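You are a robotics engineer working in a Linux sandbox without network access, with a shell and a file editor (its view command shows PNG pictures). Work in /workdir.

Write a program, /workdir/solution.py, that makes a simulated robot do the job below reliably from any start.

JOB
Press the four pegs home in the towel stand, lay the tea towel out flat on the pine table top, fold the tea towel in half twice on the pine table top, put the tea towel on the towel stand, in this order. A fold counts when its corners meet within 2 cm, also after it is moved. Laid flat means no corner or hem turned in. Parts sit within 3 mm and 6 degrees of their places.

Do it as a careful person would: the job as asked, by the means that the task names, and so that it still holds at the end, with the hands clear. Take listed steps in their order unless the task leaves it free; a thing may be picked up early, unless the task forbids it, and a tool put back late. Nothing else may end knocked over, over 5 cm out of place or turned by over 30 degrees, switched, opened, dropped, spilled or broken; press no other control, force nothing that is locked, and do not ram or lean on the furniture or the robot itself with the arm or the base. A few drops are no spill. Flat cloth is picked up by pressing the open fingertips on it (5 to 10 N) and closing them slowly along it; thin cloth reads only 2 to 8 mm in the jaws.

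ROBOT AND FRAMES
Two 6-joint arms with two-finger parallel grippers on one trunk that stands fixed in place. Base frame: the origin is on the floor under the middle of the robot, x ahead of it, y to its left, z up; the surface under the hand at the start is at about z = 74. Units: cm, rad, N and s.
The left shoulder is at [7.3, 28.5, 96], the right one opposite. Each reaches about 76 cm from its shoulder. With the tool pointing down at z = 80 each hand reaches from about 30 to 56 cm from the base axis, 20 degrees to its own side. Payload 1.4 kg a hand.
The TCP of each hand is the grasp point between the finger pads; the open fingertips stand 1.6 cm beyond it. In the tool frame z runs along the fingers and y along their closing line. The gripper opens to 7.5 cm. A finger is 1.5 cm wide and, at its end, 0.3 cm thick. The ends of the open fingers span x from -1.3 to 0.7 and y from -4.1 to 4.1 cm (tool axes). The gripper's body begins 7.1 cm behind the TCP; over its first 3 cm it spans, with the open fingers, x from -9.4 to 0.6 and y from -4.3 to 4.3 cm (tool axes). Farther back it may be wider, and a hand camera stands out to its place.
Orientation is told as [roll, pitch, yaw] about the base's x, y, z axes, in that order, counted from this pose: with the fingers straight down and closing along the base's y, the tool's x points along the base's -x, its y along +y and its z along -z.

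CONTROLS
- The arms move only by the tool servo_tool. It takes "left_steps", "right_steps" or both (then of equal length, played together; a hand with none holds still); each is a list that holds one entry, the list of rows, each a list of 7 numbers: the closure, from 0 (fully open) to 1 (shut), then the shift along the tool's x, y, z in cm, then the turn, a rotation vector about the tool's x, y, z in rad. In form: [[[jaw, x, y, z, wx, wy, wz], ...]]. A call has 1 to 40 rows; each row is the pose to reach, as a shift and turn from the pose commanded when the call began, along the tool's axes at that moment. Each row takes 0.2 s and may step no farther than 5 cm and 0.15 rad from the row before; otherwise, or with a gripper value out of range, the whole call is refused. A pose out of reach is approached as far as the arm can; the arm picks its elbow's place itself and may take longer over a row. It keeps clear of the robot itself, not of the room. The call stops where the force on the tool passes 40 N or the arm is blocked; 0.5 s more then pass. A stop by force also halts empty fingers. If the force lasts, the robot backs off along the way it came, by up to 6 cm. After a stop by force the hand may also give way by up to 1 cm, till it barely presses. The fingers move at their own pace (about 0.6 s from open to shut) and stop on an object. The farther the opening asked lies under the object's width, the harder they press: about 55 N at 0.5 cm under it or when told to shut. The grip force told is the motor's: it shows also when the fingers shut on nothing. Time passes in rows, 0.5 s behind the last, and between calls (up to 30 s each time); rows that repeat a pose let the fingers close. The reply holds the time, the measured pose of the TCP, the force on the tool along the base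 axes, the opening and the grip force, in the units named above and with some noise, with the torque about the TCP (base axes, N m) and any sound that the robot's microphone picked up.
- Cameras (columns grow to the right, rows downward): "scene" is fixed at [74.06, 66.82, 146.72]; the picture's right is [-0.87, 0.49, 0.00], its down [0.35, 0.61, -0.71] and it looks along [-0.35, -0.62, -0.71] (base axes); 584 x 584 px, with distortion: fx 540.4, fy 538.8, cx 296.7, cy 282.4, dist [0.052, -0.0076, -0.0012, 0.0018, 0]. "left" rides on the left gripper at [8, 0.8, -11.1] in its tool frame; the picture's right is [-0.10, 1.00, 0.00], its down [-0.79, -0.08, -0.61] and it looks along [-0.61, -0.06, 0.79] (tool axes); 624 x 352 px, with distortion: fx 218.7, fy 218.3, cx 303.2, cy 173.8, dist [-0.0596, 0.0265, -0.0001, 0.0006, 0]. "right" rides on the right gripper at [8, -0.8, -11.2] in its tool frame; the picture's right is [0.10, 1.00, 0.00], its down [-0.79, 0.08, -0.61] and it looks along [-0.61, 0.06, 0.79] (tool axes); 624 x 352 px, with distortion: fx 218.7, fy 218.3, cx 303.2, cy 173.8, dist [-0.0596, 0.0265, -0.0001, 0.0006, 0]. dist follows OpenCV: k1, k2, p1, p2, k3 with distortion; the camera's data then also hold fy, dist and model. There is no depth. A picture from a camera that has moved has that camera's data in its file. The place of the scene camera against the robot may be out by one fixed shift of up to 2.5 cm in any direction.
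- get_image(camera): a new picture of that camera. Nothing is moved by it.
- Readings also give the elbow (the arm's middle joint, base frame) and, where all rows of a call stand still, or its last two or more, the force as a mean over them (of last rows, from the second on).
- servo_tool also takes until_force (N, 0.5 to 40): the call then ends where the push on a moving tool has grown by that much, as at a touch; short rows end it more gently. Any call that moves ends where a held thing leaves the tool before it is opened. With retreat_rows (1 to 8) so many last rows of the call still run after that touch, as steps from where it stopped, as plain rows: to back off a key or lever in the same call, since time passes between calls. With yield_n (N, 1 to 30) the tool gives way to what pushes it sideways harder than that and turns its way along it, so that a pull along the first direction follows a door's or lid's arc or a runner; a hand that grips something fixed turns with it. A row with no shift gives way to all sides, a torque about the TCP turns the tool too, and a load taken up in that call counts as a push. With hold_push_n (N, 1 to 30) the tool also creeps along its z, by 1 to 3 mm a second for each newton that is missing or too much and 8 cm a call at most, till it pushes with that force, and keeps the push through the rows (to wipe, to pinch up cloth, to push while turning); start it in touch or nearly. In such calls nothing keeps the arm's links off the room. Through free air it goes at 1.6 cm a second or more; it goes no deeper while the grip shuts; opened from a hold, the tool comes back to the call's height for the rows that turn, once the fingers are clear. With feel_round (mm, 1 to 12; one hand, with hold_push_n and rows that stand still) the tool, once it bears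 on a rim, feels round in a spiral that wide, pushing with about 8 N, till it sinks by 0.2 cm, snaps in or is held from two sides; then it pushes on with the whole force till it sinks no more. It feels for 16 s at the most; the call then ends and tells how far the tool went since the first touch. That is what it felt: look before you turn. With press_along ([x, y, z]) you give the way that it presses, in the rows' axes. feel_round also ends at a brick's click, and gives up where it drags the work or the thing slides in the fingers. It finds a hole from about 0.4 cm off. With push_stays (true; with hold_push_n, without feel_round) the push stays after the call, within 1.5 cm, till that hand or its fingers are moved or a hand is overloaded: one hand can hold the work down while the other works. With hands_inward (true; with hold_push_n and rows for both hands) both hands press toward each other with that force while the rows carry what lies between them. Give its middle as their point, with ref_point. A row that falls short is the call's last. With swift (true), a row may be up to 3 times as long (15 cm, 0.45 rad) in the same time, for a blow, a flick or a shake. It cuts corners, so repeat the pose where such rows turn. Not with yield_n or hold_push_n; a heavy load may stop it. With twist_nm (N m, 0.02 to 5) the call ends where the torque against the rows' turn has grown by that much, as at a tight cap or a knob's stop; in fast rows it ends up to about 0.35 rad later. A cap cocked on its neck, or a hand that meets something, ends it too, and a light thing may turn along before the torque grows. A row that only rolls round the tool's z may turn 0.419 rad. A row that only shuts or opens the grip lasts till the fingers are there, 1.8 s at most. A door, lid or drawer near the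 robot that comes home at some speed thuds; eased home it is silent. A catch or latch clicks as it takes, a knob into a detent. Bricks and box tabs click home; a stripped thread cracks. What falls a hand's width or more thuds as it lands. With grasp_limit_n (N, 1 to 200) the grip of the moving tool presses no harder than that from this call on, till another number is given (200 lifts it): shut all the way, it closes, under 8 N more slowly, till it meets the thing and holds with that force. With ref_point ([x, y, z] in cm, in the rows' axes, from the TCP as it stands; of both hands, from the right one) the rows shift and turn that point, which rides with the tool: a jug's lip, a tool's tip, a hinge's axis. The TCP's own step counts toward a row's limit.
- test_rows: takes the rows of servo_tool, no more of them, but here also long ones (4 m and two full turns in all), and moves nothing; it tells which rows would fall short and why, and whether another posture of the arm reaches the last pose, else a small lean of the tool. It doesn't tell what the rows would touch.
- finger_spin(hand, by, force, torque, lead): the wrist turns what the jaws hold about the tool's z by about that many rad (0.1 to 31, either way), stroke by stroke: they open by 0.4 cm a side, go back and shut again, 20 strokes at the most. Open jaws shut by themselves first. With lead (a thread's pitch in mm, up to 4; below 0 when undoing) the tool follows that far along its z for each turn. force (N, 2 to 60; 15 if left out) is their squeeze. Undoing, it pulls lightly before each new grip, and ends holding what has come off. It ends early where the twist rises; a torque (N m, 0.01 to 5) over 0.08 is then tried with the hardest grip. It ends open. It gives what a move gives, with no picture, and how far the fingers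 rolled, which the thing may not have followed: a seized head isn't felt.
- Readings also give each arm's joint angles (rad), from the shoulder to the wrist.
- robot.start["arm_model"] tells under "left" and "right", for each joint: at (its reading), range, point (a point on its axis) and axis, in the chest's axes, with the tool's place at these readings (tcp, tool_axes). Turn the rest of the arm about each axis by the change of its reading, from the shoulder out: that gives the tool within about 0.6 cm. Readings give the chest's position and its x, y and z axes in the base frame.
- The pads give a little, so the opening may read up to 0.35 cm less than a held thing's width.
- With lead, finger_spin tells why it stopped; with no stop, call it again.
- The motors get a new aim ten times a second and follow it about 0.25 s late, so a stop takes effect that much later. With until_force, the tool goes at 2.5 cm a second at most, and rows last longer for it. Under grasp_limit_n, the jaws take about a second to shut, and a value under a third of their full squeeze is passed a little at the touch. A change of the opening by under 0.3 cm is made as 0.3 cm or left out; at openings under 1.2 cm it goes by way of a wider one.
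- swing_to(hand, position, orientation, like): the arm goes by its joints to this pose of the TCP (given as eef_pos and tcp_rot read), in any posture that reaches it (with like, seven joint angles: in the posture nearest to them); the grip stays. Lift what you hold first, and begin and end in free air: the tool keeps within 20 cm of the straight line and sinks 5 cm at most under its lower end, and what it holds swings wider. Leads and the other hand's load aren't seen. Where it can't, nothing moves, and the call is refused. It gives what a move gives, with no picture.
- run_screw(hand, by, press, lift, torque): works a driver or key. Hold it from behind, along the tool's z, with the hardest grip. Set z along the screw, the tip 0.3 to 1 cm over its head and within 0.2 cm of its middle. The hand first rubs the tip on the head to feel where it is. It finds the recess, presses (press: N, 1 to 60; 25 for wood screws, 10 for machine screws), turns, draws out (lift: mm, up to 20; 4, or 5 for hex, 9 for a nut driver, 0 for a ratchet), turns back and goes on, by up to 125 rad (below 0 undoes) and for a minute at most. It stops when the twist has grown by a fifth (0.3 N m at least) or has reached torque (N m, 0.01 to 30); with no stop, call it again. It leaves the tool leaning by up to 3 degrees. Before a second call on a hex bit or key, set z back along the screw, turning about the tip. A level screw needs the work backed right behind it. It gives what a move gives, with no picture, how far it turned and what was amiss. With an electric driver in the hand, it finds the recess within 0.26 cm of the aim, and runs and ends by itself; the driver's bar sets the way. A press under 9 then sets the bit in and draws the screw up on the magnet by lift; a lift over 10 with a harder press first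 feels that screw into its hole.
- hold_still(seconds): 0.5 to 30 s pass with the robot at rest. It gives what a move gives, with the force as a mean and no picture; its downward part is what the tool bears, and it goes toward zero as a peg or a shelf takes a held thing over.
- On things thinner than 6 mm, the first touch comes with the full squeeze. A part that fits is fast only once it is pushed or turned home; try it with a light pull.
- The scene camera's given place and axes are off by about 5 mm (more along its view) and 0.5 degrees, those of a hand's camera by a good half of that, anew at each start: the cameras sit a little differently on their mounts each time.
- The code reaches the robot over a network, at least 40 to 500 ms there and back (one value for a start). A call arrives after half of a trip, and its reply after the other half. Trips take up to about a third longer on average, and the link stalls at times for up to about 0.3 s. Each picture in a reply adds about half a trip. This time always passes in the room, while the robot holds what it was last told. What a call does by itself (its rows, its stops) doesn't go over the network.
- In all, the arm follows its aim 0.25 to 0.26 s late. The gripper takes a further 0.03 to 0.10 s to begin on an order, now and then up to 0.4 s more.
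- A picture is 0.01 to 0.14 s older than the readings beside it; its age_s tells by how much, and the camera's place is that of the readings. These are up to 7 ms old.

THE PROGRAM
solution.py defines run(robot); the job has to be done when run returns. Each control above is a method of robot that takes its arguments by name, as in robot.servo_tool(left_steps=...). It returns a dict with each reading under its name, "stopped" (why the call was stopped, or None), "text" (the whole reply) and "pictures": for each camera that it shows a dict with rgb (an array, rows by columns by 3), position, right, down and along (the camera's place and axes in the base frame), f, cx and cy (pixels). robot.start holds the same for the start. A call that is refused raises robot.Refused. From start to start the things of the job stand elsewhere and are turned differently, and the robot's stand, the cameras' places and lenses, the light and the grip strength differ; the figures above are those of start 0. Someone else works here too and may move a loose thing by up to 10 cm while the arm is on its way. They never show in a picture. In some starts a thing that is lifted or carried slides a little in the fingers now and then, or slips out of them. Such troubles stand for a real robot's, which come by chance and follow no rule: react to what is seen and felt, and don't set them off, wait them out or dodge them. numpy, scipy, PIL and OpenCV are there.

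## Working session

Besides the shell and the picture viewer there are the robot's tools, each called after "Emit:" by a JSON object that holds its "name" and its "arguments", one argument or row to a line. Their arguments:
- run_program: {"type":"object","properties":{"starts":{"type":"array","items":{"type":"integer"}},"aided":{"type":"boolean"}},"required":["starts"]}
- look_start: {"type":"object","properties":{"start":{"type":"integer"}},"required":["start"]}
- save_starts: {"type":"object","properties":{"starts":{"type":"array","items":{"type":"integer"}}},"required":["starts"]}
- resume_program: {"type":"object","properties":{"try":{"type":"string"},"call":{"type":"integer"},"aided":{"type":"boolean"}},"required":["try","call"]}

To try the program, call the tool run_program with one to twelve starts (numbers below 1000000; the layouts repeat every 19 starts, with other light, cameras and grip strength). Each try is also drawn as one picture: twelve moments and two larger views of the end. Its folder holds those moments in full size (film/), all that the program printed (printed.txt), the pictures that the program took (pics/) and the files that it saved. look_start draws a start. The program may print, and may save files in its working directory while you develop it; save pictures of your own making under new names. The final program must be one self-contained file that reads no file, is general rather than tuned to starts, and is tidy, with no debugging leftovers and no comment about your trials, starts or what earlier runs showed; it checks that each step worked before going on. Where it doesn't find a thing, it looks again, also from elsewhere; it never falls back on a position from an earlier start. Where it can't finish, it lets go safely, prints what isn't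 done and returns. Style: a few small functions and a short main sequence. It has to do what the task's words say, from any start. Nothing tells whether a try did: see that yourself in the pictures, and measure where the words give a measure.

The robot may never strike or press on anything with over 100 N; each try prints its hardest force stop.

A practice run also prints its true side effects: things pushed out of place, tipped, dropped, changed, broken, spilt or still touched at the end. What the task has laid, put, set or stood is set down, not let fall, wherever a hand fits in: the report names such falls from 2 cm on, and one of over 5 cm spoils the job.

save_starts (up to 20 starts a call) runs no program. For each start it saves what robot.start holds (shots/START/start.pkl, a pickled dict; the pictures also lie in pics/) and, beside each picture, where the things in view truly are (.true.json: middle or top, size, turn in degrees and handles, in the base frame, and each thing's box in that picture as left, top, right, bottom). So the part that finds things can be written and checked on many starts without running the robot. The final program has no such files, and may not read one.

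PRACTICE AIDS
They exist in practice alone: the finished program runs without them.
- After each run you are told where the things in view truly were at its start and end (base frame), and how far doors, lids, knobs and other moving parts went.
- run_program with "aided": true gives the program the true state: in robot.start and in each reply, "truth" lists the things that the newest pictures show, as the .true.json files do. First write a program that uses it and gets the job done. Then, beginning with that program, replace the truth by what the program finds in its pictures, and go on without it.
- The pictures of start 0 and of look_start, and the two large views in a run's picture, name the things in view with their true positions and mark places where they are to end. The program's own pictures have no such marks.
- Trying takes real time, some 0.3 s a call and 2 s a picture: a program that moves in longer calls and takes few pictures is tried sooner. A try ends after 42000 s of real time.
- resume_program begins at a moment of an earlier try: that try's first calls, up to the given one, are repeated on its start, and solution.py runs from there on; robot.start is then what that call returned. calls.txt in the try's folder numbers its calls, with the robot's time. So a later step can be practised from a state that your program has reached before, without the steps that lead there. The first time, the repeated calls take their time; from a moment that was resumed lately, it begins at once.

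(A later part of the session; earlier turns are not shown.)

```bash
cd /workdir && wc -l src/*.py dev/*.py && ls runs | tail -15
```

```text
    79 src/p1_base.py
    93 src/p2_view.py
   114 src/p3_find.py
    65 src/p4_cloth.py
   186 src/p5_arm.py
    88 src/p6_cell.py
   178 src/p7_pegs.py
   371 src/p8_towel.py
    15 src/p9_main.py
    12 dev/an.py
     8 dev/an2.py
    31 dev/c1.py
    21 dev/c2.py
    24 dev/c3.py
    23 dev/c4.py
    41 dev/c5.py
    72 dev/c6.py
     1 dev/cases.py
    57 dev/clib.py
    16 dev/cv.py
    50 dev/debug.py
    13 dev/dj.py
    27 dev/dv.py
    15 dev/e1.py
     6 dev/e2.py
    18 dev/e3.py
    21 dev/e4.py
    41 dev/e5.py
    40 dev/e6.py
    21 dev/e7.py
     7 dev/ed.py
    16 dev/fl.py
   168 dev/flib.py
    28 dev/geo.py
    61 dev/glib.py
    25 dev/k1.py
    23 dev/k10.py
    11 dev/k11.py
     8 dev/k12.py
    27 dev/k2.py
    41 dev/k3.py
     3 dev/k4.py
    19 dev/k5.py
     3 dev/k6.py
    23 dev/k7.py
    20 dev/k8.py
     3 dev/k9.py
    36 dev/kin.py
   162 dev/klib.py
    15 dev/lay.py
     8 dev/near.py
     8 dev/pi.py
     7 dev/r2.py
    14 dev/r3.py
    32 dev/rlib.py
    18 dev/sh.py
    19 dev/sheet.py
    81 dev/spy.py
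     8 dev/stack.py
    14 dev/su.py
    19 dev/t1.py
    21 dev/t10.py
    13 dev/t11.py
    24 dev/t12.py
     8 dev/t13.py
    11 dev/t14.py
    28 dev/t15.py
    47 dev/t16.py
    13 dev/t17.py
    13 dev/t18.py
     3 dev/t19.py
    16 dev/t2.py
     9 dev/t20.py
     6 dev/t21.py
     8 dev/t22.py
    15 dev/t23.py
     5 dev/t24.py
     9 dev/t25.py
    19 dev/t26.py
    15 dev/t3.py
    12 dev/t4.py
    16 dev/t5.py
    42 dev/t6.py
    18 dev/t7.py
    14 dev/t8.py
     9 dev/t9.py
    16 dev/top.py
    75 dev/track.py
    10 dev/tuck.py
    23 dev/var.py
    21 dev/var0.py
    78 dev/vlib.py
    58 dev/wlib.py
    23 dev/x1.py
    15 dev/x2.py
    12 dev/x3.py
    46 dev/x4.py
    12 dev/x5.py
    85 dev/xlib.py
    11 dev/zoom.py
  3553 total
088_start8
088_start9
089_start5
090_start0
090_start1
090_start10
090_start11
090_start12
090_start2
090_start3
090_start4
090_start5
090_start6
090_start8
090_start9
```

```bash
cd /workdir && cat src/p1*.py src/p2*.py src/p5*.py src/p6*.py
```

```text
"""Pegs into the towel stand, tea towel laid flat, folded twice and put on the stand."""
import contextlib
import copy
import itertools
import re
from functools import partial, reduce

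import cv2
import numpy as np
from scipy.optimize import least_squares
from scipy.spatial.transform import Rotation

TABLE = 74.0
BOARD = TABLE + 1.7
BOARD_HALF, HOLE_HALF, HOLE_RADIUS = 14.0, 12.25, 0.92
PEG_LENGTH, PEG_RADIUS = 6.0, 0.9
TOWEL_LENGTH, TOWEL_WIDTH = 40.0, 34.0
TRAY = np.array([[4.5, 11, 0], [-4.5, 11, 0], [-4.5, -11, 0], [4.5, -11, 0]])
UP = np.array([0.0, 0.0, 1.0])
DOWN = np.diag([-1.0, 1.0, -1.0])
RANDOM = np.random.default_rng(0)


class Trouble(Exception):
    """A step could not be done."""


# ---------------------------------------------------------------- geometry

def rot(vector):
    return Rotation.from_rotvec(np.array(vector, float)).as_matrix()


def rotvec(matrix):
    return Rotation.from_matrix(matrix).as_rotvec()


def norm(vector):
    return np.linalg.norm(vector, axis=-1)


def unit(vector):
    return vector / (norm(vector)[..., None] + 1e-9)


def at(point, z):
    return np.array([point[0], point[1], z], float)


def way(degrees):
    """The level direction with this heading."""
    angle = np.radians(degrees)
    return np.stack([np.cos(angle), np.sin(angle), 0 * angle], -1)


def heading(vector):
    return np.degrees(np.arctan2(vector[1], vector[0]))


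def motion(pivot, vector):
    """The turn by a rotation vector about pivot, as a 4 x 4 matrix."""
    matrix = np.eye(4)
    matrix[:3, :3] = rot(vector)
    matrix[:3, 3] = pivot - matrix[:3, :3] @ pivot
    return matrix


def moved(matrix, point, axes):
    return matrix[:3, :3] @ point + matrix[:3, 3], matrix[:3, :3] @ axes


def lean(towards, degrees):
    """The turn that swings downward fingers towards a heading."""
    return rot(way(towards - 90.0) * np.radians(degrees))


def hand(facing):
    """Fingers straight down, the hand's camera looking towards this heading."""
    return rot(UP * np.radians(facing)) @ DOWN


# ---------------------------------------------------------------- pictures

class View:
    """A picture with the place of its camera."""

    def __init__(self, picture):
        self.rgb = picture["rgb"].astype(np.float32)
        self.eye = np.array(picture["position"], float)
        self.axes = np.array([picture[k] for k in ("right", "down", "along")], float)
        self.focal, self.middle = np.array([picture["f"], picture["fy"]]), np.array([picture["cx"], picture["cy"]])
        self.dist = picture["dist"]
        self.hidden = np.zeros(self.rgb.shape[:2], np.uint8)

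    def corrected(self, error, shift=0.0):
        view, (eye, axes) = copy.copy(self), moved(error, self.eye, self.axes.T)
        view.eye, view.axes = eye + shift, axes.T
        return view

    def project(self, points):
        local = (np.asarray(points) - self.eye) @ self.axes.T
        depth = np.maximum(local[..., 2], 1e-3)
        x, y = np.clip(local[..., 0] / depth, -3, 3), np.clip(local[..., 1] / depth, -3, 3)
        k1, k2, p1, p2, k3 = self.dist
        r2 = np.minimum(x * x + y * y, 3.5)
        gain = 1 + r2 * (k1 + r2 * (k2 + r2 * k3))
        u = x * gain + 2 * p1 * x * y + p2 * (r2 + 2 * x * x)
        v = y * gain + 2 * p2 * x * y + p1 * (r2 + 2 * y * y)
        return np.stack([u, v], -1) * self.focal + self.middle

    def slide(self, points, z):
        """The points moved along their lines of sight to the height z."""
        rays = np.asarray(points) - self.eye
        return self.eye + rays * (z - self.eye[2]) / rays[..., 2:]

    def hide(self, points, margin=7):
        """Marks the convex hull of the points as not to be looked at."""
        hull = cv2.convexHull(np.round(self.project(points)).astype(np.int32))
        cv2.fillConvexPoly(self.hidden, hull, 1)
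        cv2.polylines(self.hidden, [hull], True, 1, margin)

    def tones(self, blur):
        """The blurred colours over the brightness around them; not a number where hidden."""
        around = cv2.blur(cv2.blur(self.rgb.mean(2), (31, 31)), (31, 31)) + 20
        tones = cv2.GaussianBlur(self.rgb, (0, 0), blur) / around[..., None]
        tones[self.hidden > 0] = np.nan
        return tones


def sample(image, pixels):
    pixels = pixels.astype(np.float32)
    return cv2.remap(image, pixels[..., 0], pixels[..., 1], cv2.INTER_LINEAR, borderValue=(np.nan,) * 4)


def edge_merit(view, outlines, merit, blur):
    """How well each point of each convex outline lies on an edge; merit judges the tones inside and outside."""
    pixels, tones = view.project(outlines), view.tones(blur)
    outward = unit(np.gradient(pixels, axis=1)[..., ::-1] * [1, -1])
    sense = np.sign(((pixels - pixels.mean(1, keepdims=True)) * outward).sum((1, 2)))
    outward *= 1.4 * blur * sense[:, None, None]
    return np.nan_to_num(merit(sample(tones, pixels - outward), sample(tones, pixels + outward)))


def fit(view, outline, merit, guess, spread, blur=2.0, count=3000):
    """Searches guess +- spread for the values whose outline lies best on edges. Gives them and their merit."""
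    guess, spread = np.array(guess, float), np.array(spread, float)
    tries = guess + spread * RANDOM.uniform(-1, 1, (count, len(guess)))
    for width in np.geomspace(blur, 0.8, 9):
        merits = edge_merit(view, outline(tries), merit, width).mean(1)
        best = tries[np.argsort(-merits)[:24]]
        pick = RANDOM.integers(0, len(best), (3, 600))
        tries = best[pick[0] // 2] + 0.6 * (best[pick[1]] - best[pick[2]])
        tries += 0.008 * width * spread * RANDOM.normal(size=tries.shape)
        tries = np.clip(np.r_[best, tries], guess - spread, guess + spread)
    note(view, outline(best[:1])[0], merits.max(), best[0])
    return best[0], merits.max()


def black_inside(inside, outside):
    return np.tanh(np.maximum(0.8 - inside.sum(-1) / (outside.sum(-1) + 1e-3), 0) / 0.3)


def browner_inside(inside, outside):
    return np.tanh((outside - inside) @ [-0.1, 0.6, 0.5] / 0.2)


def any_edge(inside, outside):
    return np.tanh(norm(outside - inside) / 0.4)


def note(*a):
    pass


# ---------------------------------------------------------------- the arms

FINGER, OPENING = 1.6, 7.5
STIFFNESS = 1900.0, 7800.0, 7800.0


class Arm:
    """One arm. A pose is a pair of the TCP's place and the tool's axes, corrected for the wrist's measured twist."""

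    def __init__(self, robot, side):
        self.robot, self.side, self.state = robot, side, robot.start
        self.root = at(robot.start["arm_model"][side]["point"][0], robot.start["chest position"][2])
        self.twist, self.jaw = np.zeros(3), float(self.width() < 7)
        self.command, self.sounds = self.reading(), ""

    def width(self):
        return self.state[self.side + "_gripper_width"]

    def reading(self):
        turn = Rotation.from_euler("xyz", self.state[self.side + "_tcp_rot"]).as_matrix() @ DOWN
        return np.array(self.state[self.side + "_eef_pos"], float), turn

    def joints(self, point, turn):
        """For a pose: the places of shoulder, wrist and hub, and the axes of the two joints between the last two."""
        hub = point - 16.55 * turn[:, 2] - 4.4 * turn[:, 0]
        out = unit(at(hub - self.root, 0))
        across = np.cross(UP, out)
        down = unit(turn[:, 2] - across * (turn[:, 2] @ across))
        return self.root + 2 * out, hub - 7.4 * down, hub, across, np.cross(across, down)

    def reaches(self, point, turn, margin=1.5):
        point, turn = self.as_read(point, turn)
        shoulder, wrist, hub, across, back = self.joints(point, turn)
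        span, out = min(norm(wrist - shoulder), 51.5), np.cross(across, UP)
        forearm = np.arctan2((wrist - shoulder)[2], (wrist - shoulder) @ out) - np.arccos((span - 62 / span) / 50.4)
        pitch = np.arctan2((hub - wrist) @ out, (wrist - hub)[2])
        return span < 51.45 - margin and forearm - pitch < 0.17 and back @ turn[:, 0] > np.cos(2.0)

    def error(self, point, turn, twist):
        """What takes a pose as read to the true one if the wrist's joints are off by twist.

        The readings are right in place, though not in angle, for fingers that point straight down ahead."""
        def bend(point, turn):
            _, wrist, hub, across, back = self.joints(point, turn)
            return motion(wrist, twist[1] * across) @ motion(hub, twist[0] * back + twist[2] * turn[:, 2])

        ahead, error = self.root + [35, 0, -15], bend(point, turn)
        error[:3, 3] += ahead - moved(bend(ahead, DOWN), ahead, DOWN)[0]
        return error

    def as_true(self, point, turn):
        return moved(self.error(point, turn, self.twist), point, turn)

    def as_read(self, point, turn):
        pose = point, turn
        for _ in range(2):
            pose = moved(np.linalg.inv(self.error(*pose, self.twist)), point, turn)
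        return pose

    def pose(self):
        return self.as_true(*self.reading())

    def tip(self):
        point, turn = self.pose()
        return point + FINGER * turn[:, 2]

    def goal(self):
        return self.as_true(*self.command)

    def outward(self, point, tilt):
        """The pose at point whose fingers lean away from the shoulder by tilt."""
        facing = heading(np.asarray(point) - self.root)
        return np.array(point, float), lean(facing, tilt) @ hand(facing)

    def least_tilt(self, point, least=5):
        return next((t for t in range(least, 60, 2) if self.reaches(*self.outward(point, t))), 60)

    def placed(self, tip, turn, towards=None, margins=(2.5, 1.0)):
        """The pose with the fingertips at tip, turned so but leaning as much as the reach asks for."""
        towards = heading(tip - self.root) if towards is None else towards
        for margin, tilt in itertools.product(margins, sorted(range(-30, 70, 2), key=abs)):
            if self.reaches(*tip_at(tip, lean(towards, tilt) @ turn), margin):
                return tip_at(tip, lean(towards, tilt) @ turn)
        return tip_at(tip, turn)

    def can_take(self, *poses):
        """Whether the arm gets through these poses without meeting the robot."""
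        rows = copy.copy(self).rows(poses, [])
        return "would fall short" not in self.robot.test_rows(**{self.side + "_steps": rows})["text"]

    def pressing(self, point, turn, force):
        """The pose to command so that the soft joints press straight down with force at this pose."""
        shoulder, wrist = self.joints(point, turn)[:2]
        pose = point, turn
        for pivot, stiffness in zip((wrist, self.state[self.side + "_elbow"], shoulder), STIFFNESS):
            pose = moved(motion(pivot, np.cross(point - pivot, -force * UP) / stiffness), *pose)
        return pose

    def rows(self, poses, jaws):
        (origin, axes), rows = self.command, []
        for k, pose in enumerate(poses):
            point, turn = self.command = self.as_read(*pose)
            self.jaw = jaws[k] if k < len(jaws) else self.jaw
            rows.append([self.jaw, *(axes.T @ (point - origin)), *rotvec(axes.T @ turn)])
        return [rows]

    def move(self, *poses, **options):
        move({self: poses}, **options)

    def grip(self, jaw):
        self.move(self.goal(), jaw=jaw)

    def shift(self, vector, **options):
        point, turn = self.goal()
        self.move((point + vector, turn), **options)

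    def anchor(self):
        """In free air: makes the commanded pose known again."""
        point, turn = self.command = self.reading()
        angles = Rotation.from_matrix(turn @ DOWN).as_euler("xyz")
        self.state = self.robot.swing_to(hand=self.side, position=list(point), orientation=list(angles),
                                         like=self.state[self.side + "_joint angles"])

    def look(self):
        view = View(self.robot.get_image(camera=self.side)["pictures"][self.side])
        point, turn = self.reading()
        parts = [itertools.product((-9, -0.2), (-5.3, 5.3), (-7, -10))]
        for side in (-1, 1):
            inner = side * self.width() / 2
            parts.append([*itertools.product((-1.3, 0.8), (inner, inner + side * 0.4), [1.8]),
                          *itertools.product((-4, 0.8), (inner, inner + side * 2.6), [-6]),
                          *itertools.product((-9, 0.5), (inner - side * 2, inner + side * 2.6), [-7.5])])
        for part in parts:
            view.hide(point + np.array(list(part)) @ turn.T)
        return view.corrected(self.error(point, turn, self.twist))


def play(paths, jaws=None, **options):
    """Runs one row for each pose of each arm's path, with the jaws listed for it. Gives the rows left, and why."""
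    count = max(map(len, paths.values()))
    for first in range(0, count, 40):
        steps = {arm.side + "_steps": arm.rows(path[first:first + 40], (jaws or {}).get(arm, [])[first:])
                 for arm, path in paths.items()}
        reply = next(iter(paths)).robot.servo_tool(**steps, **options)
        for arm in paths:
            arm.state = reply
            arm.sounds += reply.get("heard") or ""
        why = reply["stopped"] or next((f"{key}: {reply[key]}" for key in reply if "out of reach" in key), None)
        if why:
            for arm in paths:
                arm.command = arm.reading()
            row = re.search(r"row (\d+)", why)
            return max(count - first - int(row[1] if row else 1), 1), why
    return 0, None


def tip_at(tip, turn):
    return tip - FINGER * turn[:, 2], turn


def between(first, last, share):
    return first[0] + share * (last[0] - first[0]), first[1] @ rot(share * rotvec(first[1].T @ last[1]))


def move(stations, jaw=None, step=4.0, rest=1, patience=3):
    """Takes the arms together through their lists of poses, in straight lines; goes on after a harmless stop."""
    paths = {arm: [arm.goal()] for arm in stations}
    for poses in zip(*stations.values()):
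        legs = [(path[-1], pose) for path, pose in zip(paths.values(), poses)]
        count = 1 + int(max(max(norm(b[0] - a[0]) / step, norm(rotvec(a[1].T @ b[1])) / 0.13) for a, b in legs))
        for path, leg in zip(paths.values(), legs):
            path += [between(*leg, (i + 1) / count) for i in range(count)]
    left, why = play({arm: path[1:] + path[-1:] * rest for arm, path in paths.items()},
                     None if jaw is None else {arm: [jaw] for arm in paths})
    if why and max(norm(arm.goal()[0] - path[-1][0]) for arm, path in paths.items()) + 2 * ("reach" not in why) > 1:
        patience -= 1 if "reach" in why or "left the tool" in why else 2
        if patience < 0:
            raise Trouble(why)
        move({arm: path[-max(left - rest, 1):] for arm, path in paths.items()}, None, step + 0.1, rest, patience)


def together(*stations, **options):
    """Moves the arms through stations that each give a pose for every arm."""
    move({arm: [station[arm] for station in stations] for arm in stations[0]}, **options)


# ---------------------------------------------------------------- the workplace

class Cell:
    """Both arms, the scene camera and what is known of the stand."""

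    def __init__(self, robot):
        self.robot, self.left, self.right = robot, Arm(robot, "left"), Arm(robot, "right")
        self.scene_error, self.stand = (np.eye(4), np.zeros(3)), None

    def scene(self):
        return View(self.robot.get_image(camera="scene")["pictures"]["scene"]).corrected(*self.scene_error)

    def park(self, *arms, jaw=None):
        move({arm: [arm.outward(at([29, 0.85 * arm.root[1]], 99), 10)] for arm in arms}, jaw)

    def make_way(self, arm):
        """Takes an arm out to its side, so that the other one can work in the middle."""
        arm.move(arm.outward(at([32, 1.3 * arm.root[1]], 96), 5))

    def stand_views(self):
        yield self.scene()
        for place, tilt in (([30, 26, 104], 20), ([36, 42, 106], 25), ([38, 14, 102], 20)):
            self.left.move(self.left.outward(place, tilt))
            yield self.left.look()

    def locate_stand(self):
        for view in self.stand_views():
            self.stand = find_stand(view)
            if self.stand is not None:
                return self.stand
        raise Trouble("the stand is not to be seen")


def sight_holes(view, tilt):
    board = fit_board(view, tilt)
    guesses = [] if board is None else on_board(board[None], square([0, 0, 0], HOLE_HALF, 0))[0]
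    holes = [find_hole(view, guess, 1.6, least=0.25) for guess in guesses]
    return np.array([hole for hole in holes if hole is not None]).reshape(-1, 3)


def solve_mounts(stand, sightings):
    """Fits the stand, a twist for each of the three cameras and a shift for each picture to the holes seen."""
    def misses(values):
        holes = square(values[:3], HOLE_HALF, BOARD)
        twists, shifts = values[3:12].reshape(3, 3), values[12:].reshape(-1, 3)
        errors = [twists / [[0.008], [0.07], [0.07]]]
        for (camera, error, view, seen), shift in zip(sightings, shifts):
            nearest = holes[norm(seen[:, None] - square(stand, HOLE_HALF, BOARD)).argmin(1)]
            errors += [(view.corrected(error(twists[camera]), shift).project(nearest) - view.project(seen)) / 0.5,
                       shift / (0.3 if camera else 1.5)]
        return np.concatenate([np.ravel(error) for error in errors])

    result = least_squares(misses, np.r_[stand, np.zeros(9 + 3 * len(sightings))], loss="soft_l1", x_scale="jac")
    log('shifts', result.x[15:])
    return result.x[:3], result.x[3:12].reshape(3, 3), result.x[12:15], result.cost


def calibrate(cell):
    """Measures from the stand's holes how the scene camera and the wrists truly sit."""
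    left, right = cell.left, cell.right
    for veer in (0, -14, 14):
        cell.park(left, right, jaw=1.0)
        stand, sightings = cell.locate_stand(), []
        for arm, place, tilt in ((right, [35, stand[1] - 32, 100], 32), (right, [42, stand[1] - 29, 94], 42),
                                 (left, [30, stand[1] - 9, 101], 17), (left, [35, stand[1] + 10, 97], 20)):
            if arm is left:
                cell.park(right)
            facing = heading(at(stand, 0) - place) + veer
            arm.move((np.array(place), lean(facing, tilt) @ hand(facing)))
            view = arm.look()
            sightings.append((1 + (arm is right), partial(arm.error, *arm.reading()), view, sight_holes(view, 8)))
        cell.park(left)
        view = cell.scene()
        sightings.insert(0, (0, partial(motion, view.eye), view, sight_holes(view, 0)))
        stand, twists, shift, cost = solve_mounts(stand, sightings)
        counts = [len(sighting[3]) for sighting in sightings]
        log("calibration", stand, np.degrees(twists), shift, cost, counts, truth('towel stand')[:1] and truth('towel stand')[0]['centre'])
        if cost < 45 and min(sum(counts[1:3]), sum(counts[3:])) >= 5:
            cell.stand, cell.scene_error = stand, (motion(view.eye, twists[0]), shift)
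            left.twist, right.twist = twists[1:]
            return
    raise Trouble("the cameras could not be matched to the stand")


def log(*a):
    pass
```

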